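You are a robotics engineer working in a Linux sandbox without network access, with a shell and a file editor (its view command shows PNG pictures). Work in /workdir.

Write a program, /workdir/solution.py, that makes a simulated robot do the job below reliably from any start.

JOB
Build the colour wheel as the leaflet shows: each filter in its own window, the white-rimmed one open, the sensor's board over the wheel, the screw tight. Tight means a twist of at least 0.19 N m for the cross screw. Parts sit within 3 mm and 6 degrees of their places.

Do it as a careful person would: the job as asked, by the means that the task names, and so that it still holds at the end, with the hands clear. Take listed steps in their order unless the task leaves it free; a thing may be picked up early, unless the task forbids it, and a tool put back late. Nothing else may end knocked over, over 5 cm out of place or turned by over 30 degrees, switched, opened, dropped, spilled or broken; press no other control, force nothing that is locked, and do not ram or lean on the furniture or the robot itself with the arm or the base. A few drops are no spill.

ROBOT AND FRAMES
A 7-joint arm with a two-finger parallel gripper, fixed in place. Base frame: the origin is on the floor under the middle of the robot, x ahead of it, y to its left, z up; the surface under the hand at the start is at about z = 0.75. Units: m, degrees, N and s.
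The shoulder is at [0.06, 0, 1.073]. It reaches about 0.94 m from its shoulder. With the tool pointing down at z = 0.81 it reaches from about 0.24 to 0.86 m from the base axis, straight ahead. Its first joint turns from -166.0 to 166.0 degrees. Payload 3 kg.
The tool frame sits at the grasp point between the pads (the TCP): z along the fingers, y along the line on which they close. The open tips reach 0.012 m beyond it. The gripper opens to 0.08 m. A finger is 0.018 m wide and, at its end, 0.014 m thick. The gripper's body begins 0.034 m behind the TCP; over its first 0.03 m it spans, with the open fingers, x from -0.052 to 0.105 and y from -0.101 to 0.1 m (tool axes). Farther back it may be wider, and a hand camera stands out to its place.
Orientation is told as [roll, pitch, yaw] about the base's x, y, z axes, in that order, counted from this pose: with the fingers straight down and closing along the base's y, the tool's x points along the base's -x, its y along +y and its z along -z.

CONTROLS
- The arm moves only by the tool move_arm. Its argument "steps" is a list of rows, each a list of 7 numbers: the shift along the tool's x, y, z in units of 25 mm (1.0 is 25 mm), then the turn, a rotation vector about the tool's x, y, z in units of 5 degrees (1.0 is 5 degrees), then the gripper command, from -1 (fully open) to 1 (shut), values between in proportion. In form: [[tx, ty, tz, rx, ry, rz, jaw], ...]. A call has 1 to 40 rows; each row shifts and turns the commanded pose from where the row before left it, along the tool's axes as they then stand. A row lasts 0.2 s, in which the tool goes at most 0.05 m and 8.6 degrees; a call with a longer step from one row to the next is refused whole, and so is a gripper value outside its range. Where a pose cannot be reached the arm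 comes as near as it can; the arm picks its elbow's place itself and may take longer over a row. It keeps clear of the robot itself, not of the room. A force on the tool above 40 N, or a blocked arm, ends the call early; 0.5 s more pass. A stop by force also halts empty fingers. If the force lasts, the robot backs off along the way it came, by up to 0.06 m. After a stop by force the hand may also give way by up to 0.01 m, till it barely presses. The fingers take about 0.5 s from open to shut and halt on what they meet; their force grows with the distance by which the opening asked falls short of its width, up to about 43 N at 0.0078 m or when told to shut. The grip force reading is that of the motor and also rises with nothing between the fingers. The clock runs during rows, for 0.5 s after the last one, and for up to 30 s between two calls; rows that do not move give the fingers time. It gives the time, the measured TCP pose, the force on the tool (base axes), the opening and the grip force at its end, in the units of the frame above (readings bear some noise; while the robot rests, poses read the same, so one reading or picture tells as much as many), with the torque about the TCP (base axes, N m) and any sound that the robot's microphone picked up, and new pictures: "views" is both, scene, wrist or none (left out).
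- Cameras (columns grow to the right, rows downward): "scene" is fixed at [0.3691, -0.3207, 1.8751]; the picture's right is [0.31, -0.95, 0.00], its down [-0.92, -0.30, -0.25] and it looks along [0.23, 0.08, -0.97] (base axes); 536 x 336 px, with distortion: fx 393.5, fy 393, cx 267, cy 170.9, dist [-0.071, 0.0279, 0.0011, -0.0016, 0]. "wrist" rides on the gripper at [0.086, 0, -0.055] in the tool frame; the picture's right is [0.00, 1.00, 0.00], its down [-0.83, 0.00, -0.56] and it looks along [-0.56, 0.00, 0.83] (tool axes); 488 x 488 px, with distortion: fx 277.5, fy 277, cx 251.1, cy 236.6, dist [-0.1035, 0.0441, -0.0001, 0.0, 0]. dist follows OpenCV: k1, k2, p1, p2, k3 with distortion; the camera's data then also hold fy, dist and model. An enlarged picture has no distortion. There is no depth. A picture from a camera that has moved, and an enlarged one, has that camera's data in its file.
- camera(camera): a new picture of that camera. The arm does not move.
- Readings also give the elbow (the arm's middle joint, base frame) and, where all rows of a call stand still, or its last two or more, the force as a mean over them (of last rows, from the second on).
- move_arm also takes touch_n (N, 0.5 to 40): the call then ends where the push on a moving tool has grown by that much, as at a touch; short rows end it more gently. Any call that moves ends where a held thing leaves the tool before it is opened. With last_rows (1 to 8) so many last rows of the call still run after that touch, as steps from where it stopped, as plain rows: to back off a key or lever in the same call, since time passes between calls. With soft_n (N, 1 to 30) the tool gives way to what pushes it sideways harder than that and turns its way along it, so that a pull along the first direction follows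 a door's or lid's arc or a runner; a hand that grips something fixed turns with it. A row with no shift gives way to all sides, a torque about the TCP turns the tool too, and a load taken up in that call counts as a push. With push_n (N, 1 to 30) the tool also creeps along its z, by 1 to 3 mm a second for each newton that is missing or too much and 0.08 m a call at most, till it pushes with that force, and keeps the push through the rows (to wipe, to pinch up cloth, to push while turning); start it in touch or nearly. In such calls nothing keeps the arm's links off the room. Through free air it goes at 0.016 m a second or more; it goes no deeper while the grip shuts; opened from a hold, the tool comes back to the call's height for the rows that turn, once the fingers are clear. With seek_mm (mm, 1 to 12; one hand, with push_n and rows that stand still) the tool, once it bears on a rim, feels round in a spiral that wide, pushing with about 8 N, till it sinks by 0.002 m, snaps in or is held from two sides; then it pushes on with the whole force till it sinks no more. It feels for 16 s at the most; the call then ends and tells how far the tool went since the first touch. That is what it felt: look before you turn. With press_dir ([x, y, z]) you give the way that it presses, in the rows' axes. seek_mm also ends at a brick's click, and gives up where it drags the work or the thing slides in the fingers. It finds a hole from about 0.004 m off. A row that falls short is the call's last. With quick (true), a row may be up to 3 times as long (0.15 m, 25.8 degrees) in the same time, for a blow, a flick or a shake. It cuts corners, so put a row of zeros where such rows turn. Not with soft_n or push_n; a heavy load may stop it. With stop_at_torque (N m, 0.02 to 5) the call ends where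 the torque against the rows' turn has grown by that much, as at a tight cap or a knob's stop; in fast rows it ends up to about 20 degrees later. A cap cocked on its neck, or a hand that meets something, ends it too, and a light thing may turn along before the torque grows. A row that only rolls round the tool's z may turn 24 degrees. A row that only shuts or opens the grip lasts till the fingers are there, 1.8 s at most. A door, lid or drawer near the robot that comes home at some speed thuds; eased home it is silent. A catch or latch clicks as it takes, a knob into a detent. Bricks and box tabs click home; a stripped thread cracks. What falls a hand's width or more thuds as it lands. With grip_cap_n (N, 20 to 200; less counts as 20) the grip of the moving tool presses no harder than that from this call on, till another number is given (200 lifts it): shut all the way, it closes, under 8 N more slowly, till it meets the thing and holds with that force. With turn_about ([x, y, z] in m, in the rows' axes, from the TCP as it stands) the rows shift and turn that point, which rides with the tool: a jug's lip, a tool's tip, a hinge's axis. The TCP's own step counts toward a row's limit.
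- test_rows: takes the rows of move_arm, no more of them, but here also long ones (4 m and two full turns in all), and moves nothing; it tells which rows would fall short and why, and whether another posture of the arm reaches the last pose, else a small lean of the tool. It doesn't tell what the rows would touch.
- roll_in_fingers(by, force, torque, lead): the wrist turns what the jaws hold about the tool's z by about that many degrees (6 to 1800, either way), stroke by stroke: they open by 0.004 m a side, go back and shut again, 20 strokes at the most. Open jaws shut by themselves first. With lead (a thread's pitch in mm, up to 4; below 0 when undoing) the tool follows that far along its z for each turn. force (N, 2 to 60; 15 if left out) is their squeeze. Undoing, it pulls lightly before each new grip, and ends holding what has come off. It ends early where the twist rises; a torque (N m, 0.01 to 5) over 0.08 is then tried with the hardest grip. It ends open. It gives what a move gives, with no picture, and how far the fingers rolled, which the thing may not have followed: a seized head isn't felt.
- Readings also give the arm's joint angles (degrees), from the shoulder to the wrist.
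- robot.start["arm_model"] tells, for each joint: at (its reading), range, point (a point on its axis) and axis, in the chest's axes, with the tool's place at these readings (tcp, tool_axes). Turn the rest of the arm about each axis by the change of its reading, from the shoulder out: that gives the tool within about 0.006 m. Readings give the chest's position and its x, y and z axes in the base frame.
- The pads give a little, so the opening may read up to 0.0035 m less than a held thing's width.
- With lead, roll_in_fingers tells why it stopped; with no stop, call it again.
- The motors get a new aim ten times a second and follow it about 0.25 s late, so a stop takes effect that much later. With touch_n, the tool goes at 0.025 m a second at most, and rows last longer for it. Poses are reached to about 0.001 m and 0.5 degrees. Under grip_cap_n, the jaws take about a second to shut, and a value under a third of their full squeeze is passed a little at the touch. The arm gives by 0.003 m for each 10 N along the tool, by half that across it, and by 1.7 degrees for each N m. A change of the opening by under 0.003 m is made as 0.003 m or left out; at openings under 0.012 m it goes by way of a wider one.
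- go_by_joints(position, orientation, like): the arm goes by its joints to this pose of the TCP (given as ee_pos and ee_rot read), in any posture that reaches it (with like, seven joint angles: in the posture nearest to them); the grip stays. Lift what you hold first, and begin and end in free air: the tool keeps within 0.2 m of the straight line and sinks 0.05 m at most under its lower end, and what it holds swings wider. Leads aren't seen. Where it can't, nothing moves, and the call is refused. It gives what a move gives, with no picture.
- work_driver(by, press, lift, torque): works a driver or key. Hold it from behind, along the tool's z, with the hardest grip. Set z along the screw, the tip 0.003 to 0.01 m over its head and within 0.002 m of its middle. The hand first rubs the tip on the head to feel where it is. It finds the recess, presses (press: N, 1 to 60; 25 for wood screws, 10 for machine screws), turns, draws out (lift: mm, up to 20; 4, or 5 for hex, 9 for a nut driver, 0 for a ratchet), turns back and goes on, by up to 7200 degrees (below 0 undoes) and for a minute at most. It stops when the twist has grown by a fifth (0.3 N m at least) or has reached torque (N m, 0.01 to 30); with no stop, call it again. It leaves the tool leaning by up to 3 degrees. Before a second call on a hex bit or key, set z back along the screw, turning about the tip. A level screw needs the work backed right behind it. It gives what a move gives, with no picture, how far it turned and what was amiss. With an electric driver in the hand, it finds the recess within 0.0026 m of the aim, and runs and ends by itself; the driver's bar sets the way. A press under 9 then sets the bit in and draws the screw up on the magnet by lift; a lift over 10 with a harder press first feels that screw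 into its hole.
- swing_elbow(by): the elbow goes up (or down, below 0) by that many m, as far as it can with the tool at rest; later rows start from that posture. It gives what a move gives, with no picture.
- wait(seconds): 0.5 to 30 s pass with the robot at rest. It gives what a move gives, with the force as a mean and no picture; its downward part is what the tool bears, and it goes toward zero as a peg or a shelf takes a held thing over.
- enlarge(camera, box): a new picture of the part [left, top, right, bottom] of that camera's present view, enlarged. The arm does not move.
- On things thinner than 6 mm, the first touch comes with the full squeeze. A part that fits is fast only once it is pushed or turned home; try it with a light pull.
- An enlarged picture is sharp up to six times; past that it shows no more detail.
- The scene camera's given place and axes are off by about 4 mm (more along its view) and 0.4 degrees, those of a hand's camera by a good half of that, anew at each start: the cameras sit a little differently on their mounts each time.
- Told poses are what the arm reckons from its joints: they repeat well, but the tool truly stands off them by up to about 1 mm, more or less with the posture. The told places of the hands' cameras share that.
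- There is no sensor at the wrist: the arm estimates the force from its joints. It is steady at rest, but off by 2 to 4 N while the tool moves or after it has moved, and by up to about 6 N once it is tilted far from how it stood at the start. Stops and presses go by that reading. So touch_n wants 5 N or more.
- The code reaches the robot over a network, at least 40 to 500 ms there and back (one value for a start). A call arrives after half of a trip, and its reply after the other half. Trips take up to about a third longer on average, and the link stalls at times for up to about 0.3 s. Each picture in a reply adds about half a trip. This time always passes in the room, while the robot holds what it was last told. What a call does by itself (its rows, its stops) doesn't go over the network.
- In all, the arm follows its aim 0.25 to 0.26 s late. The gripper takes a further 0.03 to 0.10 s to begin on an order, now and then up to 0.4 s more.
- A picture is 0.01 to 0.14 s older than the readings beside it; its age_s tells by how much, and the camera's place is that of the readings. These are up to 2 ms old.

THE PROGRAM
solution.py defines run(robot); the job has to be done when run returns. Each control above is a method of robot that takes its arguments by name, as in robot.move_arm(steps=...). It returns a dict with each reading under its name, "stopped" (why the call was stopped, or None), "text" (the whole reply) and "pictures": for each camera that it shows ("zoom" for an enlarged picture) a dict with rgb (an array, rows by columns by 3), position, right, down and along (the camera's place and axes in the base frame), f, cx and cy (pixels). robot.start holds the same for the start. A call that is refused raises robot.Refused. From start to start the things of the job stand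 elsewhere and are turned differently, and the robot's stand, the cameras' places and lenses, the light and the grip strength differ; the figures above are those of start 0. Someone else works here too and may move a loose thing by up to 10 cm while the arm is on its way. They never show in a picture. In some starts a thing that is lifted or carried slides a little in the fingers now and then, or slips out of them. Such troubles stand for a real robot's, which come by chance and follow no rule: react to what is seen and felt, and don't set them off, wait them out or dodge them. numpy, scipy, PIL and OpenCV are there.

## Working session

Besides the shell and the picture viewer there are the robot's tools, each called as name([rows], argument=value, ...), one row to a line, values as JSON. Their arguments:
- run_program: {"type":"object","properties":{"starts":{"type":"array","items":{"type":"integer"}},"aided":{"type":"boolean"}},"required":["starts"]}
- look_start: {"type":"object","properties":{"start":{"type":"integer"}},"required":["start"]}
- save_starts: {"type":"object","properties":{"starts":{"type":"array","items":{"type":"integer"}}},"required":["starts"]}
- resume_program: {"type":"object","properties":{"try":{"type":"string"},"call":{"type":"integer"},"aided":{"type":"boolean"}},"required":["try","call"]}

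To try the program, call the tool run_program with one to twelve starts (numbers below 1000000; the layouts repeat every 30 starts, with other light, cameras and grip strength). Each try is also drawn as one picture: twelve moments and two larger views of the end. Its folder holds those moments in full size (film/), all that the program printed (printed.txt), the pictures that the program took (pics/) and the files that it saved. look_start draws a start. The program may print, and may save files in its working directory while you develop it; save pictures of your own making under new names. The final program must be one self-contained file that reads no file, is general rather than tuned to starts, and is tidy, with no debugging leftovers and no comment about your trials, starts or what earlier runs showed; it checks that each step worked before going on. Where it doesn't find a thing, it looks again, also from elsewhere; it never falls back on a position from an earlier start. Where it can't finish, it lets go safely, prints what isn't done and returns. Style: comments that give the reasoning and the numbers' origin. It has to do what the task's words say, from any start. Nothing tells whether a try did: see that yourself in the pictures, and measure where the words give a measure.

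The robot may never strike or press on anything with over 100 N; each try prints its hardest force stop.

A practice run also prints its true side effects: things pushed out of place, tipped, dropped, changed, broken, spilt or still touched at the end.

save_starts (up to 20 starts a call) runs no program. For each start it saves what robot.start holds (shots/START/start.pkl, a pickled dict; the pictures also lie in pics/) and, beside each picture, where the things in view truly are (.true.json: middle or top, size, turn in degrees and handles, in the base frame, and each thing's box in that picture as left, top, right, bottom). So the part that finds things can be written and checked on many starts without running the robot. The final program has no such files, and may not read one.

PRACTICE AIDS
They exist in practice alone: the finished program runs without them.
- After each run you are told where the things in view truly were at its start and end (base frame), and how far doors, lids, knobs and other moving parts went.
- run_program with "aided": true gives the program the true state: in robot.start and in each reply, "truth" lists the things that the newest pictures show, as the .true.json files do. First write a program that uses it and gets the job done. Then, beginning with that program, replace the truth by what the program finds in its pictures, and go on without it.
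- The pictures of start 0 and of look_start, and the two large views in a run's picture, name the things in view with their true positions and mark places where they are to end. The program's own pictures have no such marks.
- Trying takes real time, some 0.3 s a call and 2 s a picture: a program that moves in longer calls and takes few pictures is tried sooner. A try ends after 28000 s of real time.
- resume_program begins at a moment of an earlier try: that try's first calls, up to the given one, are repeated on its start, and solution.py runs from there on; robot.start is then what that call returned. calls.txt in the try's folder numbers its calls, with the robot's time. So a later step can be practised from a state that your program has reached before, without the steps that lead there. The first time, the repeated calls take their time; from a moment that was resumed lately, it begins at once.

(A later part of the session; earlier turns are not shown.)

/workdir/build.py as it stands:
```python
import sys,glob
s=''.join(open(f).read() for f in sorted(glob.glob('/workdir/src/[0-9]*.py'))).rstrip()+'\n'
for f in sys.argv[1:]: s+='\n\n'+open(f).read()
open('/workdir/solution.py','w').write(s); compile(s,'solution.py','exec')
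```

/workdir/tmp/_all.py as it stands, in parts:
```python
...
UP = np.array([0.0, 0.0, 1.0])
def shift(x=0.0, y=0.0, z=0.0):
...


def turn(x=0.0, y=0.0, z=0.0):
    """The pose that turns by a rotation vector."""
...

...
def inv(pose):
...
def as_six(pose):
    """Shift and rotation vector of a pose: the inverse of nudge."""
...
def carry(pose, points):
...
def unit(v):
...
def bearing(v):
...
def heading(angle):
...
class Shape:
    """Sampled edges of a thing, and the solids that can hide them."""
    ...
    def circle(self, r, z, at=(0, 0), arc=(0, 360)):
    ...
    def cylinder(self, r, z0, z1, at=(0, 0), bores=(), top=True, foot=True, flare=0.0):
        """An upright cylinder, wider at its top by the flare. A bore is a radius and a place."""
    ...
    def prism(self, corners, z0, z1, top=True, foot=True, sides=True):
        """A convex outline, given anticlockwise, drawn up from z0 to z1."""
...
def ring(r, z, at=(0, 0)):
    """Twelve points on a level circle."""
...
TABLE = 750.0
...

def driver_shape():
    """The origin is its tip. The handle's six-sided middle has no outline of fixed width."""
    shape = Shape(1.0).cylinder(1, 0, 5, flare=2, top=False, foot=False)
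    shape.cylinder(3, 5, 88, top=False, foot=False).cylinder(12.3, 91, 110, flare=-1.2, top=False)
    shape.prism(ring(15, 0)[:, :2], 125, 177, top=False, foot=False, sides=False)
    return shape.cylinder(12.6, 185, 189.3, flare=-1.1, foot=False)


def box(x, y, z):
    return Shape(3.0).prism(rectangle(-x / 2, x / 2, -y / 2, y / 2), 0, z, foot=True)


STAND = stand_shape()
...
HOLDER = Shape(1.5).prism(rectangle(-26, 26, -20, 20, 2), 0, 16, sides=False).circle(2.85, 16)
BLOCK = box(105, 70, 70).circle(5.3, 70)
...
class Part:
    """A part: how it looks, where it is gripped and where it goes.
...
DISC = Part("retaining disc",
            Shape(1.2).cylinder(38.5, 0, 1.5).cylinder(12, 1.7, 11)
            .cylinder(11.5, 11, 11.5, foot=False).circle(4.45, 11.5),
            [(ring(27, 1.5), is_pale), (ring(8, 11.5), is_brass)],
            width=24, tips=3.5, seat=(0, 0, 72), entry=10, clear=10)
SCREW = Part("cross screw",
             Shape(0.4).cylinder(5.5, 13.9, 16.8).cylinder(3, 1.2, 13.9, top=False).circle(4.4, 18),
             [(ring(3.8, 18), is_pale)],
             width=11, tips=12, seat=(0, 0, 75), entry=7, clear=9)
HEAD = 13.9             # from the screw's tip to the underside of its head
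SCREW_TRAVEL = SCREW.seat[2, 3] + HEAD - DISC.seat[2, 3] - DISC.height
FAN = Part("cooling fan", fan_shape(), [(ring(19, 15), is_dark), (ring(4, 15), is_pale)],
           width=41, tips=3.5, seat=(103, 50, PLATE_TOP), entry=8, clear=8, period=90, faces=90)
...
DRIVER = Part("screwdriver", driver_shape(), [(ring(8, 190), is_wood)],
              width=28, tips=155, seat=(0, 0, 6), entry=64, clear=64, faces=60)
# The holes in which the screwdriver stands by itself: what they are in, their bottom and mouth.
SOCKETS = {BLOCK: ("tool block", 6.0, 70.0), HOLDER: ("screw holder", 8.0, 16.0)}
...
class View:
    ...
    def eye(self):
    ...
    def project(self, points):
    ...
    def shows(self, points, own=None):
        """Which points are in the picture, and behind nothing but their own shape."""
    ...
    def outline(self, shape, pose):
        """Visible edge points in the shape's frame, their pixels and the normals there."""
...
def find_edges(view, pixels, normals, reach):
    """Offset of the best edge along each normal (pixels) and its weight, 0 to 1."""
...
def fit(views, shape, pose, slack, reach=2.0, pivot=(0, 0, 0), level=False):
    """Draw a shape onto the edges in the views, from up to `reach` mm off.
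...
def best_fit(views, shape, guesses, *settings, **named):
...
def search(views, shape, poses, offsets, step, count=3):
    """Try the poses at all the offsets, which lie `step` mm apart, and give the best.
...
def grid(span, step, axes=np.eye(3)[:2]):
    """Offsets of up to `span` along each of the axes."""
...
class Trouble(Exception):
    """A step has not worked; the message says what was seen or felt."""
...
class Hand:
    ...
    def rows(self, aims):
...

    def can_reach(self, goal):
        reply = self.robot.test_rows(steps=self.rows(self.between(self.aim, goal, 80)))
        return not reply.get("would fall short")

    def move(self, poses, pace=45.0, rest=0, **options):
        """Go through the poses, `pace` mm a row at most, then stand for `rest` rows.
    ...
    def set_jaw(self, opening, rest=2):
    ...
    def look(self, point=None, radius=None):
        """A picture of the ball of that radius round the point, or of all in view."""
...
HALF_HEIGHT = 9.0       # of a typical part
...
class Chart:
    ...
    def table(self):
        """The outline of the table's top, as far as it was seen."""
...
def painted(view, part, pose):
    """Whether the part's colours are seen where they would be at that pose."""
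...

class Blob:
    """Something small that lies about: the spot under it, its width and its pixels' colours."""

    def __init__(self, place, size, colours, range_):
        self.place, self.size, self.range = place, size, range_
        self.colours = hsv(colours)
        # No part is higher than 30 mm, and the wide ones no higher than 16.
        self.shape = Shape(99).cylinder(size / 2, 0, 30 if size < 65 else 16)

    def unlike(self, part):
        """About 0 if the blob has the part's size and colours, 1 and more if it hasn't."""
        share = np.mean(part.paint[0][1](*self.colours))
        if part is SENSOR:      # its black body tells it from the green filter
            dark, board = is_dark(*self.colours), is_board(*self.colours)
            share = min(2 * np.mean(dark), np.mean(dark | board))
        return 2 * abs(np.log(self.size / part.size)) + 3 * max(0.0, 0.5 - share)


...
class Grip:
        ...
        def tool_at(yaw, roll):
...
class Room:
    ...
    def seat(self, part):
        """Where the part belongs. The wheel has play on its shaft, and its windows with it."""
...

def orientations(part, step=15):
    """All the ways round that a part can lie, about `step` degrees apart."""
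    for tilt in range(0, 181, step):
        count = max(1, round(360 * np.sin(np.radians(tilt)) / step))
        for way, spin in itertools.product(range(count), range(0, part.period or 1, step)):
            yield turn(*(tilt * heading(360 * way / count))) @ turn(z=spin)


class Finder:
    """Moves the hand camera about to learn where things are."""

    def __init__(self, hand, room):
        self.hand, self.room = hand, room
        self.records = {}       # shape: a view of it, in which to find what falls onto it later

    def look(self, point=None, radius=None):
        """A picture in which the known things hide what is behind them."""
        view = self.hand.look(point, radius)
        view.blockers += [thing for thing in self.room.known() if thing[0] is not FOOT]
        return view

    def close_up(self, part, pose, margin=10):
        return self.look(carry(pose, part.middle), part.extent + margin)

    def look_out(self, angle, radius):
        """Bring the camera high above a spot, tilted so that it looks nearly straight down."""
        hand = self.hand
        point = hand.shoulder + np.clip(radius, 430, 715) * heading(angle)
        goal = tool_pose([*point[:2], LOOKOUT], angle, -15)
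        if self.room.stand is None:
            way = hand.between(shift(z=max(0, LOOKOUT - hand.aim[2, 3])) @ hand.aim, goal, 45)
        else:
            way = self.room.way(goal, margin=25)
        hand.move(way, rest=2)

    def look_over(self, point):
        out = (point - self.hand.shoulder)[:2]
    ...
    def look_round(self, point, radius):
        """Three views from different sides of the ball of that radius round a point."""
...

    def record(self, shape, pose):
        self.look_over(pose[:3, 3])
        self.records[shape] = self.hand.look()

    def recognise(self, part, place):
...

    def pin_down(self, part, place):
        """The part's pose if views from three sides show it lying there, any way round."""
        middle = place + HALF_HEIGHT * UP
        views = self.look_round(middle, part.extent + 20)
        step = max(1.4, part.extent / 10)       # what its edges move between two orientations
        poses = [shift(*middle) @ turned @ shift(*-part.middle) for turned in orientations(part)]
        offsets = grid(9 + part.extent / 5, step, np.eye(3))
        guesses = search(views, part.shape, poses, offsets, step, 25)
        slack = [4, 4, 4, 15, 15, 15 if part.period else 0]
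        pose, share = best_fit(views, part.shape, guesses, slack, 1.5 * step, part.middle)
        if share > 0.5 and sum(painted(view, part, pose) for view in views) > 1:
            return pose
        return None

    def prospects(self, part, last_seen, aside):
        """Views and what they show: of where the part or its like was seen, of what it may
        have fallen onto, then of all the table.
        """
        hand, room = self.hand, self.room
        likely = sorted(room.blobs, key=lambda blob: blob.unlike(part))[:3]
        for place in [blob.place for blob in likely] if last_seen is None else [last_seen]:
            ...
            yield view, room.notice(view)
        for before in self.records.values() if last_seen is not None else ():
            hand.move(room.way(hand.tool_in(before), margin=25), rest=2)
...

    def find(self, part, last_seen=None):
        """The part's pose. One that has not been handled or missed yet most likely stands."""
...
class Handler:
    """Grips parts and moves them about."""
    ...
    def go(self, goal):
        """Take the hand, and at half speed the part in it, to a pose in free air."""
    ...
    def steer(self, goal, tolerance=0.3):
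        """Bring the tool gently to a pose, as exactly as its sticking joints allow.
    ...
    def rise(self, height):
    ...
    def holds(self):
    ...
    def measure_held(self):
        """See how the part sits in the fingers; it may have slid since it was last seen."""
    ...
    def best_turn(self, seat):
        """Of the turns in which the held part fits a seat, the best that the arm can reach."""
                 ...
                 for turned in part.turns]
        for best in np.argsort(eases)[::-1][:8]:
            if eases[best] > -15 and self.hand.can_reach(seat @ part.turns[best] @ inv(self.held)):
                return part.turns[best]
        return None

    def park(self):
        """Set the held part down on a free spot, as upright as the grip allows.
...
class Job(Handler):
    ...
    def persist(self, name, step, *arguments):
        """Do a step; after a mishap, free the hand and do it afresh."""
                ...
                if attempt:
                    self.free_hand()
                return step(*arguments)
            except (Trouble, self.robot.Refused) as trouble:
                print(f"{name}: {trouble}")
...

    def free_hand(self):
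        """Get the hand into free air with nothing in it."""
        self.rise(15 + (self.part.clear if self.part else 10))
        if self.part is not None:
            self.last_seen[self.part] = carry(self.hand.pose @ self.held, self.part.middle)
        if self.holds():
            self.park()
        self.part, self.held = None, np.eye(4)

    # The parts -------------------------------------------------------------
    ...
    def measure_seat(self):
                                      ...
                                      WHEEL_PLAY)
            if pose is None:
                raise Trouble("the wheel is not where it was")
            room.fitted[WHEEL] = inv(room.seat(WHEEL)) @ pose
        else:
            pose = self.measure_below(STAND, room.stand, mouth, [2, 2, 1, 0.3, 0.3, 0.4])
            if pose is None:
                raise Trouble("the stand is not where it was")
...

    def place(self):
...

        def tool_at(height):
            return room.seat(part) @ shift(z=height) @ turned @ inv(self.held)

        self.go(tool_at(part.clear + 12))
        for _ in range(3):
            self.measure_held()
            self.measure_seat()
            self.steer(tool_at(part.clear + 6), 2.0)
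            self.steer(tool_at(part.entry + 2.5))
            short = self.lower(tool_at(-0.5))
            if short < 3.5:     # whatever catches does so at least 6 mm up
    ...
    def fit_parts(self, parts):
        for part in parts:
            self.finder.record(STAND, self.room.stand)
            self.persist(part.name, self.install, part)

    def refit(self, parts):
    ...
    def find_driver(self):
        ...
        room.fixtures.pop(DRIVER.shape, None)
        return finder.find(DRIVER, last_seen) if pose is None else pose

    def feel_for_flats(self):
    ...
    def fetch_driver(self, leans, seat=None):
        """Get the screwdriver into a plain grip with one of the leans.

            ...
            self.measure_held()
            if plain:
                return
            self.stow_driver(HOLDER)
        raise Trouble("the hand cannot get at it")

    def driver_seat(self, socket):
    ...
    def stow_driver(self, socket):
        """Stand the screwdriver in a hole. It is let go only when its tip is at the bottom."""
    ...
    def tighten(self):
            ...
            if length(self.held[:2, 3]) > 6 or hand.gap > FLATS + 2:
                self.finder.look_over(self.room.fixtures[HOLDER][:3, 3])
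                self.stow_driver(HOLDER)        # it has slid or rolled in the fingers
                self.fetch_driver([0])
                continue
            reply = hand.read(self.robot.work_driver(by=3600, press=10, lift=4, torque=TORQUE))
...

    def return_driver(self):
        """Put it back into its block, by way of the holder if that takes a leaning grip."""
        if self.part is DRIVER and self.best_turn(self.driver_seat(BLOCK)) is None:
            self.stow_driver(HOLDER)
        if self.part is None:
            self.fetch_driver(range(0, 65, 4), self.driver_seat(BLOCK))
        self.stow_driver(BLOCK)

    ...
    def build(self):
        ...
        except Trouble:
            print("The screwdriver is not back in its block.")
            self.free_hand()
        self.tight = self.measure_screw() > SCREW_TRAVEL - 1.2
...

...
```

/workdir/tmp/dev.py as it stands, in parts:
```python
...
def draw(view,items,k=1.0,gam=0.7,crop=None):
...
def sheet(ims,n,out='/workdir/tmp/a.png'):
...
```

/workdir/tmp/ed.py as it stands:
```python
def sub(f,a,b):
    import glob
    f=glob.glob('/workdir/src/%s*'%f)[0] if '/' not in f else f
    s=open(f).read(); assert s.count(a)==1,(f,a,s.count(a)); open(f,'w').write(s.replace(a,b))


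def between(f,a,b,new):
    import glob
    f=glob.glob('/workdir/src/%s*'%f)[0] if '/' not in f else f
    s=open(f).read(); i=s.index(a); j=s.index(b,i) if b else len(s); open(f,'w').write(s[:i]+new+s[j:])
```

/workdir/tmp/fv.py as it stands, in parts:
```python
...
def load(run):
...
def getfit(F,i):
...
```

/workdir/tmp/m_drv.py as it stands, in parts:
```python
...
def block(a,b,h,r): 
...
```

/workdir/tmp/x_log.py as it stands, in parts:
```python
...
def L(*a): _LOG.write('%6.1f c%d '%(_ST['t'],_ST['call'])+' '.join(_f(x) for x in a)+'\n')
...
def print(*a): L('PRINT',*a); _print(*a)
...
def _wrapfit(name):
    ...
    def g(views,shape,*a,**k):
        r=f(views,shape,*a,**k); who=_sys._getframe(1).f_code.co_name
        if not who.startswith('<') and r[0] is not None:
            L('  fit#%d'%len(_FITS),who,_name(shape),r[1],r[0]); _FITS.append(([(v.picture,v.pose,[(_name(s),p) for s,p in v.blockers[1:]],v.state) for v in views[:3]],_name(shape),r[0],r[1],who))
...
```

View /workdir/tmp/a.png

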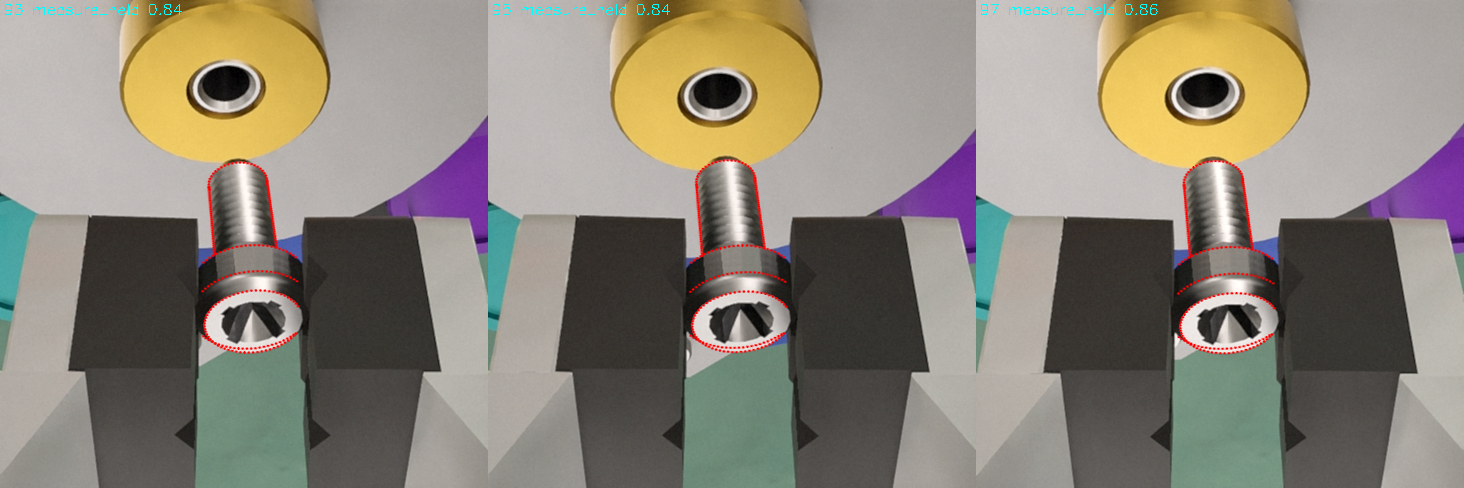

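```bash
cd /workdir && for n in filter spacer "wheel" retaining cooling sensor; do python3 tmp/scr.py $n | grep -E "^02[5-9]" | awk -v n=$n '{s+=$3; f+=$6; ff+=$6*$6; d+=$8; dd+=$8*$8; c++; if($3>3.5)b++} END{printf "%s n=%d fail=%d short %.2f fwd %.2f sd %.2f side %.2f sd %.2f\n",n,c,b,s/c,f/c,sqrt(ff/c-(f/c)^2),d/c,sqrt(dd/c-(d/c)^2)}'; done; cat tmp/fv.py; grep -h "cross screw" start0/pics/*.true.json shots/0/*.json shots/0/pics/*.json 2>/dev/null | head -3; python3 - <<'E'
import json,glob
for f in glob.glob('/workdir/shots/9/pics/*scene*true.json'):
    d=json.load(open(f))
    t=d if isinstance(d,list) else d.get('things',d)
    for x in t:
        if 'screw' in str(x)[:60]: print(x)
E
```

```text
filter n=92 fail=1 short 0.34 fwd 0.00 sd 0.30 side 0.01 sd 0.33
spacer n=13 fail=0 short 0.81 fwd 0.11 sd 0.45 side -0.03 sd 0.33
wheel n=13 fail=0 short 0.22 fwd 0.28 sd 0.40 side 0.24 sd 0.22
retaining n=35 fail=0 short 1.45 fwd 0.30 sd 0.34 side -0.17 sd 0.42
cooling n=6 fail=1 short 2.44 fwd 0.25 sd 0.41 side 0.07 sd 0.24
sensor n=6 fail=0 short 0.72 fwd 0.35 sd 0.39 side -0.15 sd 0.31
from dev import *
def load(run):
    run=run if '/' in run else glob.glob('/workdir/runs/'+run.replace('_','_start'))[0]
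    return pickle.load(open(run+'/fits.pkl','rb'))
def getview(x,who=''):
    p,vp,bl,st=x
    p=dict(p); p['rgb']=cv2.imdecode(p['rgb'],1); v=View(p,np.eye(4)); v.pose=vp; v.state=st
    v.tool=v.told@inv(TOLD_MOUNT)
    if who!='calibrate': v.blockers=[(boxes_shape(finger_boxes(st.get('gap',80))+[((-21,21),(-102,102),(-70,-34))]),v.tool)]+[(eval(n),q) for n,q in bl]
    return v
def getfit(F,i):
    vs,name,pose,share,who=F[i]
    return [getview(x,who) for x in vs],eval(name),pose,share,who
if __name__=='__main__':
    ims=[];k=float(os.environ.get('K',0.8))
    for a in sys.argv[1:]:
        if '_' in a: F=load(a); continue
        raw=a.endswith('r'); one=a.endswith('o'); a=a.rstrip('ro')
        vs,sh,pose,share,who=getfit(F,int(a))
        for v in vs[:1] if one else vs:
            im=draw(v,[] if raw else [(sh,pose)],k,.8)
            cv2.putText(im,f'{a} {who} {share:.2f}',(3,14),0,.5,(255,255,0),1); ims.append(im)
    sheet(ims,min(len(ims),int(os.environ.get('N',4))))
{"time_s": 0.0, "things": [{"name": "shaft spacer", "centre": [0.739, -0.058, 0.756], "size": [0.024, 0.024, 0.012], "yaw": -115.0, "tilt": 0, "foot_top_z": [0.75, 0.762], "box": [221, 121, 229, 130]}, {"name": "wheel disc", "centre": [0.522, 0.006, 0.757], "size": [0.138, 0.138, 0.015], "yaw": -112.0, "tilt": 0, "foot_top_z": [0.75, 0.765], "box": [156, 163, 204, 209]}, {"name": "red filter", "centre": [0.382, -0.499, 0.758], "size": [0.028, 0.028, 0.016], "yaw": 90.0, "tilt": 0, "foot_top_z": [0.75, 0.766], "box": [328, 282, 338, 293]}, {"name": "orange filter", "centre": [0.507, -0.37, 0.758], "size": [0.028, 0.028, 0.016], "yaw": 102.0, "tilt": 0, "foot_top_z": [0.75, 0.766], "box": [296, 225, 306, 235]}, {"name": "yellow filter", "centre": [0.489, -0.427, 0.758], "size": [0.028, 0.028, 0.016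], "yaw": 168.0, "tilt": 0, "foot_top_z": [0.75, 0.766], "box": [314, 237, 324, 247]}, {"name": "green filter", "centre": [0.61, -0.618, 0.758], "size": [0.028, 0.028, 0.016], "yaw": 48.0, "tilt": 0, "foot_top_z": [0.75, 0.766], "box": [389, 217, 400, 227]}, {"name": "teal filter", "centre": [0.41, -0.389, 0.758], "size": [0.028, 0.028, 0.016], "yaw": 165.0, "tilt": 0, "foot_top_z": [0.75, 0.766], "box": [293, 260, 303, 271]}, {"name": "blue filter", "centre": [0.768, -0.432, 0.758], "size": [0.028, 0.028, 0.016], "yaw": -92.0, "tilt": 0, "foot_top_z": [0.75, 0.766], "box": [341, 147, 351, 157]}, {"name": "purple filter", "centre": [0.774, -0.164, 0.758], "size": [0.028, 0.028, 0.016], "yaw": 78.0, "tilt": 0, "foot_top_z": [0.75, 0.766], "box": [257, 120, 266, 130]}, {"name": "pink filter", "centre": [0.718, -0.536, 0.758], "size": [0.028, 0.028, 0.016], "yaw": 72.0, "tilt": 0, "foot_top_z": [0.75, 0.766], "box": [371, 173, 381, 183]}, {"name": "retaining disc", "centre": [0.682, 0.2, 0.756], "size": [0.077, 0.077, 0.012], "yaw": 83.0, "tilt": 0, "foot_top_z": [0.75, 0.761], "box": [128, 107, 153, 130]}, {"name": "home sensor", "centre": [0.819, -0.027, 0.764], "size": [0.027, 0.024, 0.028], "yaw": -92.0, "tilt": 0, "foot_top_z": [0.75, 0.778], "box": [218, 92, 229, 105]}, {"name": "cooling fan", "centre": [0.778, 0.093, 0.757], "size": [0.041, 0.041, 0.015], "yaw": 92.0, "tilt": 0, "foot_top_z": [0.75, 0.765], "box": [175, 92, 192, 109]}, {"name": "cross screw", "centre": [0.478, -0.207, 0.759], "size": [0.011, 0.011, 0.018], "yaw": 81.0, "tilt": 0, "foot_top_z": [0.75, 0.768]}]}
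{"time_s": 0.0, "things": [{"name": "shaft spacer", "centre": [0.739, -0.058, 0.756], "size": [0.024, 0.024, 0.012], "yaw": -115.0, "tilt": 0, "foot_top_z": [0.75, 0.762]}, {"name": "wheel disc", "centre": [0.522, 0.006, 0.757], "size": [0.138, 0.138, 0.015], "yaw": -112.0, "tilt": 0, "foot_top_z": [0.75, 0.765], "box": [460, 257, 505, 308]}, {"name": "red filter", "centre": [0.382, -0.499, 0.758], "size": [0.028, 0.028, 0.016], "yaw": 90.0, "tilt": 0, "foot_top_z": [0.75, 0.766], "box": [229, 215, 248, 235]}, {"name": "orange filter", "centre": [0.507, -0.37, 0.758], "size": [0.028, 0.028, 0.016], "yaw": 102.0, "tilt": 0, "foot_top_z": [0.75, 0.766], "box": [303, 275, 320, 291]}, {"name": "yellow filter", "centre": [0.489, -0.427, 0.758], "size": [0.028, 0.028, 0.016], "yaw": 168.0, "tilt": 0, "foot_top_z": [0.75, 0.766], "box": [272, 268, 289, 284]}, {"name": "green filter", "centre": [0.61, -0.618, 0.758], "size": [0.028, 0.028, 0.016], "yaw": 48.0, "tilt": 0, "foot_top_z": [0.75, 0.766], "box": [176, 313, 191, 327]}, {"name": "teal filter", "centre": [0.41, -0.389, 0.758], "size": [0.028, 0.028, 0.016], "yaw": 165.0, "tilt": 0, "foot_top_z": [0.75, 0.766], "box": [298, 230, 316, 249]}, {"name": "blue filter", "centre": [0.768, -0.432, 0.758], "size": [0.028, 0.028, 0.016], "yaw": -92.0, "tilt": 0, "foot_top_z": [0.75, 0.766], "box": [265, 357, 277, 368]}, {"name": "purple filter", "centre": [0.774, -0.164, 0.758], "size": [0.028, 0.028, 0.016], "yaw": 78.0, "tilt": 0, "foot_top_z": [0.75, 0.766]}, {"name": "pink filter", "centre": [0.718, -0.536, 0.758], "size": [0.028, 0.028, 0.016], "yaw": 72.0, "tilt": 0, "foot_top_z": [0.75, 0.766], "box": [220, 344, 233, 357]}, {"name": "retaining disc", "centre": [0.682, 0.2, 0.756], "size": [0.077, 0.077, 0.012], "yaw": 83.0,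 "tilt": 0, "foot_top_z": [0.75, 0.761]}, {"name": "home sensor", "centre": [0.819, -0.027, 0.764], "size": [0.027, 0.024, 0.028], "yaw": -92.0, "tilt": 0, "foot_top_z": [0.75, 0.778]}, {"name": "cooling fan", "centre": [0.778, 0.093, 0.757], "size": [0.041, 0.041, 0.015], "yaw": 92.0, "tilt": 0, "foot_top_z": [0.75, 0.765], "box": [467, 351, 494, 366]}, {"name": "cross screw", "centre": [0.478, -0.207, 0.759], "size": [0.011, 0.011, 0.018], "yaw": 81.0, "tilt": 0, "foot_top_z": [0.75, 0.768], "box": [399, 266, 408, 275]}]}
{'name': 'cross screw', 'centre': [0.582, 0.245, 0.759], 'size': [0.011, 0.011, 0.018], 'yaw': -178.0, 'tilt': 0, 'foot_top_z': [0.75, 0.768]}
```

```bash
cd /workdir/tmp && cat > t_scr.py <<'E'
from fv import *
sets=[]
for run in ('029_9','029_12'):
    F=load(run)
    for i,f in enumerate(F):
        if f[1]=='SCREW.shape' and f[4]!='recognise': sets.append((run,i,*getfit(F,i)))
def mk(rh=5.5,z0=13.9,z1=16.8,rt=4.4,rs=3,zt=1.2):
    return Shape(0.4).cylinder(rh,z0,z1).cylinder(rs,zt,z0,top=False).circle(rt,18)
def resid(vs,sh,pose):
    out={}
    for v in vs:
        pts,px,nm=v.outline(sh,pose); gap,w=find_edges(v,px,nm,3.0)
        r=np.hypot(*pts[:,:2].T)
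        jr=((v.project(carry(pose,pts*np.c_[1+.1/r,1+.1/r,1+0*r]))-px)*nm).sum(1)/.1
        jz=((v.project(carry(pose,pts+[0,0,.1]))-px)*nm).sum(1)/.1
        for rr,z,a,b,g,ww in zip(r,pts[:,2],jr,jz,gap,w):
            k=('top' if z>17.9 else 'cham' if abs(z-P['z1'])<.01 else 'under' if abs(z-P['z0'])<.01 else 'tip' if abs(z-P['zt'])<.01 else 'hflank' if rr>4 else 'sflank')
            out.setdefault(k,[]).append((a,b,g,ww))
    return out
P=dict(rh=5.5,z0=13.9,z1=16.8,rt=4.4,rs=3,zt=1.2)
for a in sys.argv[1:]: k,v=a.split('='); P[k]=float(v)
sh=mk(**P)
for run,i,vs,_,pose,share,who in sets:
    for v in vs: v.blockers=[b for b in v.blockers if b[0] is not SCREW.shape]
    p,s=fit(vs,sh,pose,[9,9,9,3,3,0],1.0,(0,0,15))
    los=unit(pose[:3,3]-vs[0].eye)
    txt=''
    if len(vs)>1: txt='single '+' '.join('%.2f'%((carry(fit([v],sh,p,[9,9,9,3,3,0],1.0,(0,0,15))[0],[0,0,15])-carry(p,[0,0,15]))@unit(p[:3,3]-v.eye)) for v in vs)
    R=resid(vs,sh,p); o=[]
    for k,d in R.items():
        d=np.array(d); A=d[:,:2]*d[:,3:]; x=np.linalg.solve(A.T@A+np.eye(2)*3,A.T@(d[:,2]*d[:,3])); o.append('%s %.2f %.2f'%(k,*x))
    print(run,i,who,'%.2f'%s,'los %.2f z %.2f'%((p[:3,3]-pose[:3,3])@los,p[2,3]),txt,'|',' '.join(o))
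E
python3 t_scr.py
```

```text
029_9 91 confirm 0.81 los -0.11 z 749.27  | cham -0.04 0.12 under 0.01 -0.01 tip 0.05 0.06 top -0.00 0.00 hflank -0.06 0.00 sflank 0.01 0.00
029_9 92 measure_held 0.77 los 0.02 z 761.12  | cham -0.01 0.16 under -0.24 -0.27 tip 0.04 0.08 top 0.01 -0.01 sflank -0.00 0.00
029_9 93 measure_held 0.84 los -0.06 z 846.23  | cham 0.01 0.12 under -0.20 -0.20 tip 0.02 0.01 top 0.01 -0.01 sflank -0.01 -0.00
029_9 95 measure_held 0.84 los -0.00 z 845.09  | cham 0.02 0.14 under -0.20 -0.22 tip 0.02 0.01 top 0.02 -0.01 sflank -0.01 0.00
029_9 97 measure_held 0.85 los 0.03 z 845.14  | cham 0.00 0.10 under -0.17 -0.14 tip 0.03 0.02 top 0.01 -0.01 sflank -0.01 0.00
029_9 99 inspect 0.84 los 0.08 z 824.79  | cham -0.05 0.10 under 0.03 0.04 top 0.00 -0.00 hflank 0.01 -0.00 sflank 0.02 0.00
029_9 100 confirm 0.82 los 0.15 z 824.62  | cham -0.03 0.11 under 0.02 0.01 top 0.00 -0.00 hflank 0.01 0.00 sflank 0.06 0.00
029_9 101 inspect 0.68 los 0.00 z 821.86 single 0.46 1.32 0.30 | cham -0.03 0.01 under -0.04 -0.05 top -0.01 0.01 hflank -0.05 0.00
029_9 128 inspect 0.51 los -0.28 z 818.53 single 1.08 2.01 1.67 | cham -0.05 0.02 top 0.01 0.02 hflank -0.02 -0.00
029_9 157 inspect 0.79 los 0.14 z 818.12 single 1.11 -0.65 -3.28 | cham -0.12 -0.11 top 0.34 -0.07 hflank 0.02 -0.00
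029_9 171 inspect 0.78 los 0.01 z 818.14 single 0.79 0.08 1.96 | cham -0.16 -0.28 top 0.21 0.13 hflank -0.16 -0.00
029_9 185 inspect 0.77 los 0.03 z 818.09 single 0.18 0.50 -0.49 | cham -0.11 -0.30 top 0.33 -0.04 hflank -0.08 -0.00
029_12 91 confirm 0.76 los 0.06 z 750.07  | cham -0.02 0.11 under -0.03 -0.06 tip 0.03 0.03 top 0.00 -0.00 hflank -0.04 -0.00 sflank -0.00 0.00
029_12 92 measure_held 0.80 los -0.12 z 761.90  | cham -0.10 0.09 under -0.14 -0.14 tip -0.05 -0.04 top -0.00 -0.01 sflank 0.01 0.00
029_12 93 measure_held 0.81 los -0.00 z 846.84  | cham 0.01 0.02 under -0.13 -0.13 tip 0.01 -0.01 top 0.01 -0.00 sflank -0.02 0.00
029_12 95 inspect 0.87 los 0.06 z 825.47  | cham -0.00 0.02 under 0.01 -0.01 top 0.00 0.00 hflank 0.01 0.00 sflank -0.01 0.00
029_12 96 confirm 0.80 los 0.18 z 825.31  | cham -0.01 0.08 under 0.01 -0.02 top 0.01 -0.00 hflank -0.01 0.00 sflank 0.11 0.00
029_12 97 inspect 0.80 los -0.00 z 823.85 single 1.74 1.86 1.17 | cham -0.05 -0.01 under -0.05 -0.01 top -0.04 -0.00 hflank -0.07 0.00
029_12 197 inspect 0.63 los 0.01 z 819.55 single 2.50 2.34 1.62 | cham -0.07 0.00 top -0.03 0.02 hflank -0.05 -0.00
029_12 230 inspect 0.73 los -0.05 z 819.67 single 8.58 -0.93 1.46 | cham -0.16 -0.41 under -0.29 -0.17 top 0.33 -0.20 hflank -0.21 -0.00
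029_12 244 inspect 0.72 los -0.04 z 819.14 single 0.72 -0.19 3.95 | cham -0.18 -0.31 top 0.21 0.07 hflank -0.27 0.00
029_12 258 inspect 0.74 los -0.36 z 819.41 single 3.61 0.04 0.20 | cham -0.14 -0.51 top 0.20 0.17 hflank -0.19 0.00
```

```bash
cd /workdir/tmp && python3 t_scr.py rh=5.45 rs=2.96 rt=4.36 z1=16.9 z0=14.0 zt=1.35 | cut -d'|' -f1 | grep -vE " (157|171|185|230|244|258) "
```

```text
029_9 91 confirm 0.81 los -1.18 z 749.98  
029_9 92 measure_held 0.78 los -1.82 z 762.32  
029_9 93 measure_held 0.88 los -1.20 z 846.91  
029_9 95 measure_held 0.86 los -1.14 z 845.78  
029_9 97 measure_held 0.88 los -1.11 z 845.80  
029_9 99 inspect 0.85 los -1.20 z 825.66  
029_9 100 confirm 0.81 los -1.09 z 825.46  
029_9 101 inspect 0.72 los 0.08 z 821.82 single -0.97 -0.24 -1.20 
029_9 128 inspect 0.54 los 0.11 z 818.44 single -0.90 0.89 -0.39 
029_12 91 confirm 0.76 los -1.07 z 750.81  
029_12 92 measure_held 0.82 los -1.19 z 762.52  
029_12 93 measure_held 0.82 los -1.07 z 847.47  
029_12 95 inspect 0.88 los -1.11 z 826.29  
029_12 96 confirm 0.80 los -0.98 z 826.07  
029_12 97 inspect 0.88 los 0.08 z 823.80 single 0.22 0.32 -0.22 
029_12 197 inspect 0.69 los -0.01 z 819.59 single 1.44 1.15 0.03 
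```

```bash
cd /workdir/tmp && python3 - <<'E'
from ed import *
sub('30','''             Shape(0.4).cylinder(5.5, 13.9, 16.8).cylinder(3, 1.2, 13.9, top=False).circle(4.4, 18),
             [(ring(3.8, 18), is_pale)],
             width=11, tips=12, seat=(0, 0, 75), entry=7, clear=9)
HEAD = 13.9             # from the screw's tip to the underside of its head
SCREW_TRAVEL = SCREW.seat[2, 3] + HEAD - DISC.seat[2, 3] - DISC.height
''','''             Shape(0.4).cylinder(5.45, HEAD, 16.9).cylinder(2.96, 1.35, HEAD, top=False)
             .circle(4.36, 18),
             [(ring(3.8, 18), is_pale)],
             width=11, tips=12, seat=(0, 0, 75.3), entry=6.7, clear=9)
''')
sub('30','''SCREW = Part("cross screw",''','''HEAD = 14.0             # from the screw's tip to the underside of its head
SCREW_TRAVEL = 6.6      # from where its thread takes to where its head bears on the disc
SCREW = Part("cross screw",''')
sub('90','''        def tool_at(height):
            return room.seat(part) @ shift(z=height) @ turned @ inv(self.held)

        self.go(tool_at(part.clear + 12))
        for _ in range(3):
            self.measure_held()
            self.measure_seat()
            self.steer(tool_at(part.clear + 6), 2.0)
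            self.steer(tool_at(part.entry + 2.5))
''','''        def tool_at(height):
            return room.seat(part) @ shift(z=height) @ turned @ inv(self.held)

        self.go(tool_at(part.clear + 12))
        for ahead in (0, 0, -1.2, 1.2):     # the camera judges places worst along its own view
            self.measure_held()
            self.measure_seat()
            self.steer(tool_at(part.clear + 6), 2.0)
            self.steer(tool_at(part.entry + 2.5) @ shift(x=ahead))
''')
sub('80','''        for best in np.argsort(eases)[::-1][:8]:
            if eases[best] > -15 and self.hand.can_reach(seat @ part.turns[best] @ inv(self.held)):
                return part.turns[best]
''','''        for best in np.argsort(eases)[::-1][:8]:
            tool = seat @ part.turns[best] @ inv(self.held)
            if eases[best] > -15 and self.hand.can_reach(shift(z=part.clear + 14) @ tool, tool):
                return part.turns[best]
''')
sub('50','''    def can_reach(self, goal):
        reply = self.robot.test_rows(steps=self.rows(self.between(self.aim, goal, 80)))
''','''    def can_reach(self, goal, *further):
        reply = self.robot.test_rows(steps=self.rows([*self.between(self.aim, goal, 80), *further]))
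''')
E
K=1 python3 fv.py 029_12 122r
```

```text
(no output)
```

View /workdir/tmp/a.png

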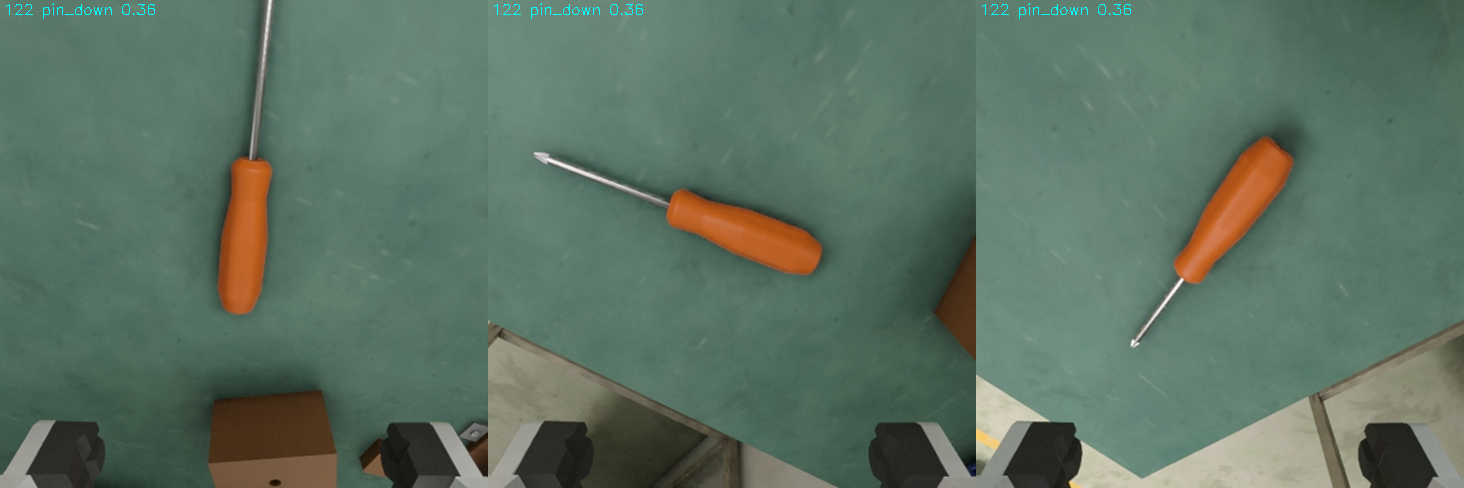

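```bash
cd /workdir/tmp && cat dev.py | head -30 && cat > t_pin.py <<'E'
from fv import *
import time
F=load('029_12'); vs,_,pose,share,who=getfit(F,122)
def dsh():
    shape = Shape(1.0).cylinder(1, 0, 5, flare=2, top=False, foot=False)
    shape.cylinder(3, 5, 88, top=False, foot=False).cylinder(12.3, 91, 110, flare=-1.2, top=False)
    shape.cylinder(11.1,110,138,flare=3.6,top=False,foot=False).cylinder(14.7,138,175,top=False,foot=False)
    return shape.cylinder(12.6, 185, 189.3, flare=-1.1, foot=False)
sh=dsh(); part=DRIVER
middle=np.array([510,-608,759.])
t=time.time()
step = max(1.4, part.extent / 10)
poses = [shift(*middle) @ turned @ shift(*-part.middle) for turned in orientations(part)]
offsets = grid(9 + part.extent / 5, step, np.eye(3))
guesses = search(vs, sh, poses, offsets, step, 25)
R=[fit(vs,sh,g,[4,4,4,15,15,0],1.5*step,part.middle) for g in guesses]
print(np.round([r[1] for r in R],2),time.time()-t)
p,s=max(R,key=lambda r:r[1]); print(as_six(p).round(1),carry(p,part.middle))
p,s=fit(vs,sh,p,[4,4,4,15,15,0],3,part.middle); print(s,carry(p,part.middle))
sheet([draw(v,[(sh,p)],1,.8) for v in vs],3)
E
cd ..; python3 build.py; cd tmp; python3 t_pin.py
```

```text
import glob,pickle,json,sys,os
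_src=''.join(open(f).read() for f in sorted(glob.glob('/workdir/src/[0-9]*.py')))
open('/workdir/tmp/_all.py','w').write(_src)
exec(compile(_src,'/workdir/tmp/_all.py','exec'))
np.set_printoptions(precision=2,suppress=True,linewidth=170)
def loadpic(f):
    c=json.load(open(f.replace('.png','.json'))); c['rgb']=cv2.imread(f)[:,:,::-1].copy(); return c
def draw(view,items,k=1.0,gam=0.7,crop=None):
    im=(255*(view.rgb[:,:,::-1]/255.)**gam).astype(np.uint8)
    im=cv2.resize(im,None,fx=k,fy=k,interpolation=cv2.INTER_CUBIC if k>1 else cv2.INTER_AREA)
    for i,(sh,pose) in enumerate(items):
        for u in view.outline(sh,pose)[1]:
            u=(u+.5)*k-.5
            cv2.circle(im,(int(u[0]*16),int(u[1]*16)),10,[(0,0,255),(255,0,255),(0,255,255)][i%3],-1,cv2.LINE_AA,4)
    return im
def sheet(ims,n,out='/workdir/tmp/a.png'):
    h=max(i.shape[0] for i in ims); w=max(i.shape[1] for i in ims)
    ims=[cv2.copyMakeBorder(i,0,h-i.shape[0],0,w-i.shape[1],cv2.BORDER_CONSTANT) for i in ims]
    while len(ims)%n: ims.append(ims[0]*0)
    cv2.imwrite(out,np.vstack([np.hstack(ims[i:i+n]) for i in range(0,len(ims),n)]))
def shapefit(make,par,groups,poses,slack,reaches=(1,.7,.5,.3,.2,.2,.2),fixed=(),psig=1.0):
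    """groups: list of view lists, each with own pose. Fit dims jointly."""
    keys=[k for k in par if k not in fixed]; poses=[p.copy() for p in poses]; p0=[p.copy() for p in poses]
    for mm in reaches:
        sh=make(**par); alts=[]
        for k in keys:
            for e in (1e-4,-1e-4):
                s2=make(**{**par,k:par[k]+e})
                if len(s2.edges(np.array([100,0,100.]))[0])==len(sh.edges(np.array([100,0,100.]))[0]): break
            alts.append((s2,e))
[0.31 0.57 0.56 0.29 0.56 0.38 0.6  0.34 0.63 0.59 0.31 0.31 0.33 0.19 0.58 0.26 0.24 0.28 0.23 0.21 0.38 0.58 0.21 0.29 0.22] 3.6052534580230713
[ 385.  -646.5  752.   -21.6   81.4    4.6] [ 508.2  -607.13  765.09]
0.6241645812988281 [ 508.03 -607.19  765.06]
```

View /workdir/tmp/a.png

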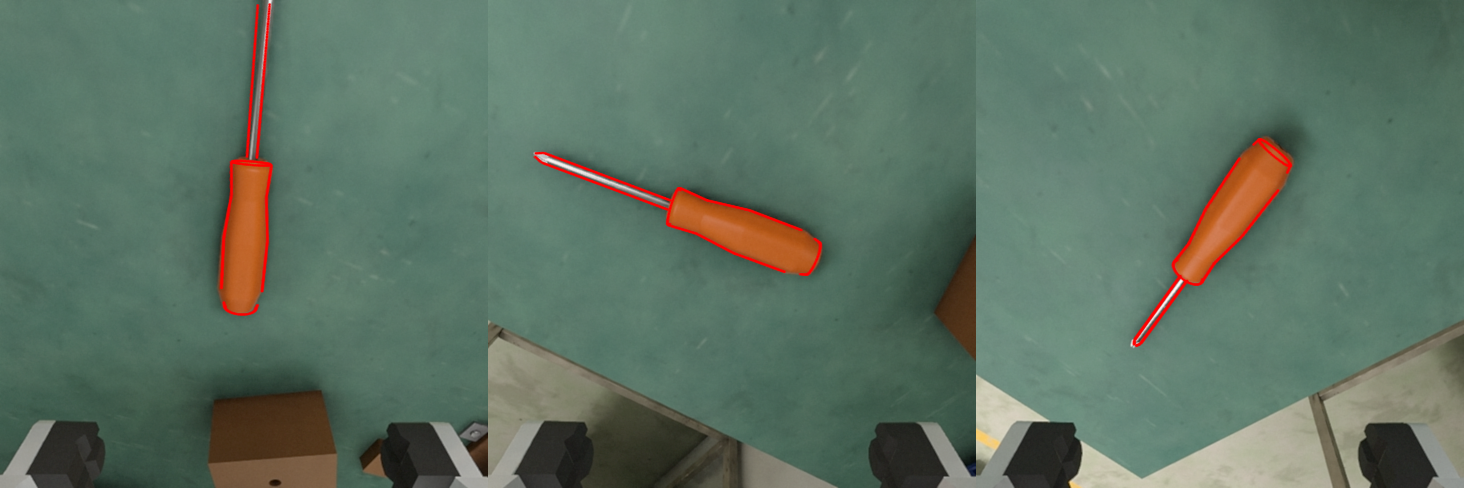

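```bash
cd /workdir/tmp && K=0.7 python3 fv.py 029_9 90r 91r 029_12 90r 91r
```

```text
(no output)
```

View /workdir/tmp/a.png

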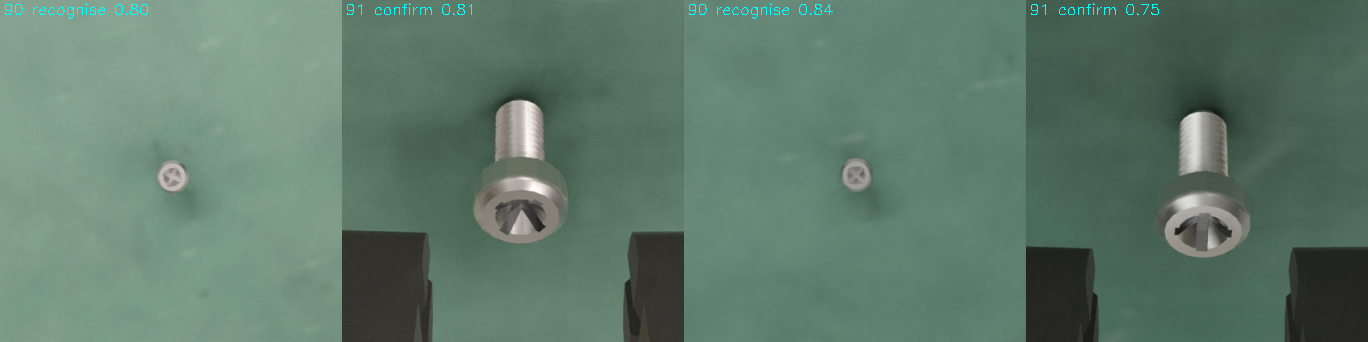

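```bash
cd /workdir/tmp && python3 - <<'E'
from ed import *
between('30','def driver_shape','def box(','''def driver_shape(rough=False):
    """The origin is its tip. The handle's six-sided middle has no outline of exact width."""
    shape = Shape(1.0).cylinder(1, 0, 5, flare=2, top=False, foot=False)
    shape.cylinder(3, 5, 88, top=False, foot=False).cylinder(12.3, 91, 110, flare=-1.2, top=False)
    if rough:
        shape.cylinder(11.1, 110, 138, flare=3.6, top=False, foot=False)
        shape.cylinder(14.7, 138, 175, top=False, foot=False)
    else:
        shape.prism(ring(15, 0)[:, :2], 125, 177, top=False, foot=False, sides=False)
    return shape.cylinder(12.6, 185, 189.3, flare=-1.1, foot=False)


''')
sub('30','''# The holes in which''','''ROUGH_DRIVER = driver_shape(rough=True)
# The holes in which''')
sub('80','''def orientations(part, step=15):
    """All the ways round that a part can lie, about `step` degrees apart."""
    for tilt in range(0, 181, step):
        count = max(1, round(360 * np.sin(np.radians(tilt)) / step))
        for way, spin in itertools.product(range(count), range(0, part.period or 1, step)):
            yield turn(*(tilt * heading(360 * way / count))) @ turn(z=spin)


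''','')
between('80','    def pin_down','    def prospects','''    def pin_down(self, part, place):
        """The part's pose if views from three sides show it lying there, any way round."""
        middle = place + HALF_HEIGHT * UP
        return find_fallen(self.look_round(middle, part.extent + 20), part, middle)

''')
sub('60','''class Blob:''','''def orientations(part, step=15):
    """All the ways round that a part can lie, about `step` degrees apart."""
    for tilt in range(0, 181, step):
        count = max(1, round(360 * np.sin(np.radians(tilt)) / step))
        for way, spin in itertools.product(range(count), range(0, part.period or 1, step)):
            yield turn(*(tilt * heading(360 * way / count))) @ turn(z=spin)


def find_fallen(views, part, middle):
    """The pose of a part that lies any way round with its middle about there, or None."""
    shape = ROUGH_DRIVER if part is DRIVER else part.shape
    slack = [4, 4, 4, 15, 15, 15 if part.period else 0]

    def best_of(at, turns, span, step, count):
        poses = [at @ turned @ shift(*-part.middle) for turned in turns]
        guesses = search(views, shape, poses, grid(span, step, np.eye(3)), step, count)
        return best_fit(views, shape, guesses, slack, 1.5 * step, part.middle)

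    # Each search steps by about what the part's edges move between two of its turns.
    pose, share = best_of(shift(*middle), orientations(part), 9 + part.extent / 5,
                          max(1.4, part.extent / 10), 25)
    if share < 0.3:
        return None
    step = max(0.5, part.extent / 60)
    pose, share = max((pose, share),
                      best_of(pose @ shift(*part.middle), [turn(*by) for by in grid(4, 1)],
                              2 * step, step, 5), key=lambda item: item[1])
    whole = len(shape.points)
    witnesses = [view for view in views
                 if view.shows(carry(pose, shape.points), shape).sum() > whole / 3
                 and painted(view, part, pose)]
    sunk = carry(pose, part.corners)[:, 2].min() < TABLE - 4
    return pose if share > 0.5 and len(witnesses) > 1 and not sunk else None


class Blob:''')
sub('80','''        self.records = {}       # shape: a view of it, in which to find what falls onto it later
''','''        self.records = []
''')
sub('80','''    def record(self, shape, pose):
        self.look_over(pose[:3, 3])
        self.records[shape] = self.hand.look()
''','''    def record(self, *poses):
        """Take views of the things at these poses, to tell later what has fallen onto them."""
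        self.records = []
        for pose in poses:
            self.look_over(pose[:3, 3])
            self.records.append(self.hand.look())
''')
sub('80','self.records.values() if','self.records if')
sub('90','''            self.finder.record(STAND, self.room.stand)
            self.persist(part''','''            self.finder.record(self.room.stand)
            self.persist(part''')
sub('90','''        self.finder.record(STAND, self.room.stand)
        self.finder.record(BLOCK, self.room.fixtures.get(BLOCK, self.room.stand))
''','''        self.finder.record(self.room.stand, self.room.fixtures.get(BLOCK, self.room.stand))
''')
sub('90','''        return finder.find(DRIVER, last_seen) if pose is None else pose
''','''        if pose is None:
            # The jaws can only close level on a fallen screwdriver; it rolls its flats to them.
            pose = finder.find(DRIVER, last_seen)
            pose = pose @ turn(z=bearing(pose[2, :2]))
        return pose
''')
sub('90','''    def free_hand(self):
        """Get the hand into free air with nothing in it."""
        self.rise(15 + (self.part.clear if self.part else 10))
        if self.part is not None:
            self.last_seen[self.part] = carry(self.hand.pose @ self.held, self.part.middle)
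        if self.holds():
            self.park()
        self.part, self.held = None, np.eye(4)
''','''    def free_hand(self, keep=DRIVER):
        """Get the hand into free air with nothing in it, except what cannot stand on the table."""
        if self.part is not None:
            self.last_seen[self.part] = carry(self.hand.pose @ self.held, self.part.middle)
        self.rise(15 + (self.part.clear if self.part else 10))
        if not self.holds():
            self.part, self.held = None, np.eye(4)
        elif self.part is not keep:
            self.park()
''')
sub('90','''        for _ in range(3):
            pose = self.find_driver()
''','''        for _ in range(3):
            if self.part is DRIVER:
                self.stow_driver(HOLDER)
            pose = self.find_driver()
''')
sub('90','''            if plain:
                return
            self.stow_driver(HOLDER)
''','''            if plain:
                return
''')
sub('90','''                self.finder.look_over(self.room.fixtures[HOLDER][:3, 3])
                self.stow_driver(HOLDER)        # it has slid or rolled in the fingers
                self.fetch_driver([0])
''','''                self.fetch_driver([0])      # it has slid or rolled in the fingers
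''')
sub('90','''        if self.part is DRIVER and self.best_turn(self.driver_seat(BLOCK)) is None:
            self.stow_driver(HOLDER)
        if self.part is None:
            self.fetch_driver''','''        if self.part is None or self.best_turn(self.driver_seat(BLOCK)) is None:
            self.fetch_driver''')
sub('90','''            print("The screwdriver is not back in its block.")
            self.free_hand()''','''            print("The screwdriver is not back in its block.")
            self.free_hand(keep=None)''')
sub('90','''            try:
                self.free_hand()
            except Trouble:  ''','''            try:
                self.free_hand(keep=None)
            except Trouble:  ''')
E
cat > x_drop.py <<'E'
# ---- practice only: drop parts on purpose ----
_DROP={}
_go=Handler.go
def _dropgo(self,goal):
    import sys
    part=self.part; who=sys._getframe(1).f_code.co_name
    if not hasattr(self,'dice'): self.dice=np.random.default_rng(int(abs(self.hand.lens['f'])*1000)+SEED)
    if part is None or _DROP.get(part.name,0)>=1 or who=='park' or not WANT(part): return _go(self,goal)
    _DROP[part.name]=1
    hand=self.hand; way=self.room.way(goal,carry(self.held,part.cloud))
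    k=min(len(way),1+int(len(way)*self.dice.uniform(*FRAC)))
    hand.move(way[:k],pace=25)
    L('!!! DROP',part,hand.pose@self.held,'frac %d/%d'%(k,len(way)))
    hand.opening=hand.gap+5
    hand.move([hand.aim@turn(*self.dice.normal(0,SPIN,2))@shift(*self.dice.normal(0,20,2))],pace=12,rest=1)
    hand.move([shift(z=40)@hand.aim]); hand.set_jaw(0,4)
    raise Trouble('(induced drop)')
Handler.go=_dropgo
SEED=0; FRAC=(0.2,1.25); SPIN=8; WANT=lambda part:True
E
sed -i "s/if not who.startswith('<') and r\[0\] is not None:/who={'best_of':'fallen'}.get(who,who)\n        if not who.startswith('<') and r[0] is not None:/" x_log.py
cd ..; python3 build.py tmp/x_drop.py tmp/x_log.py
```

```text
(no output)
```

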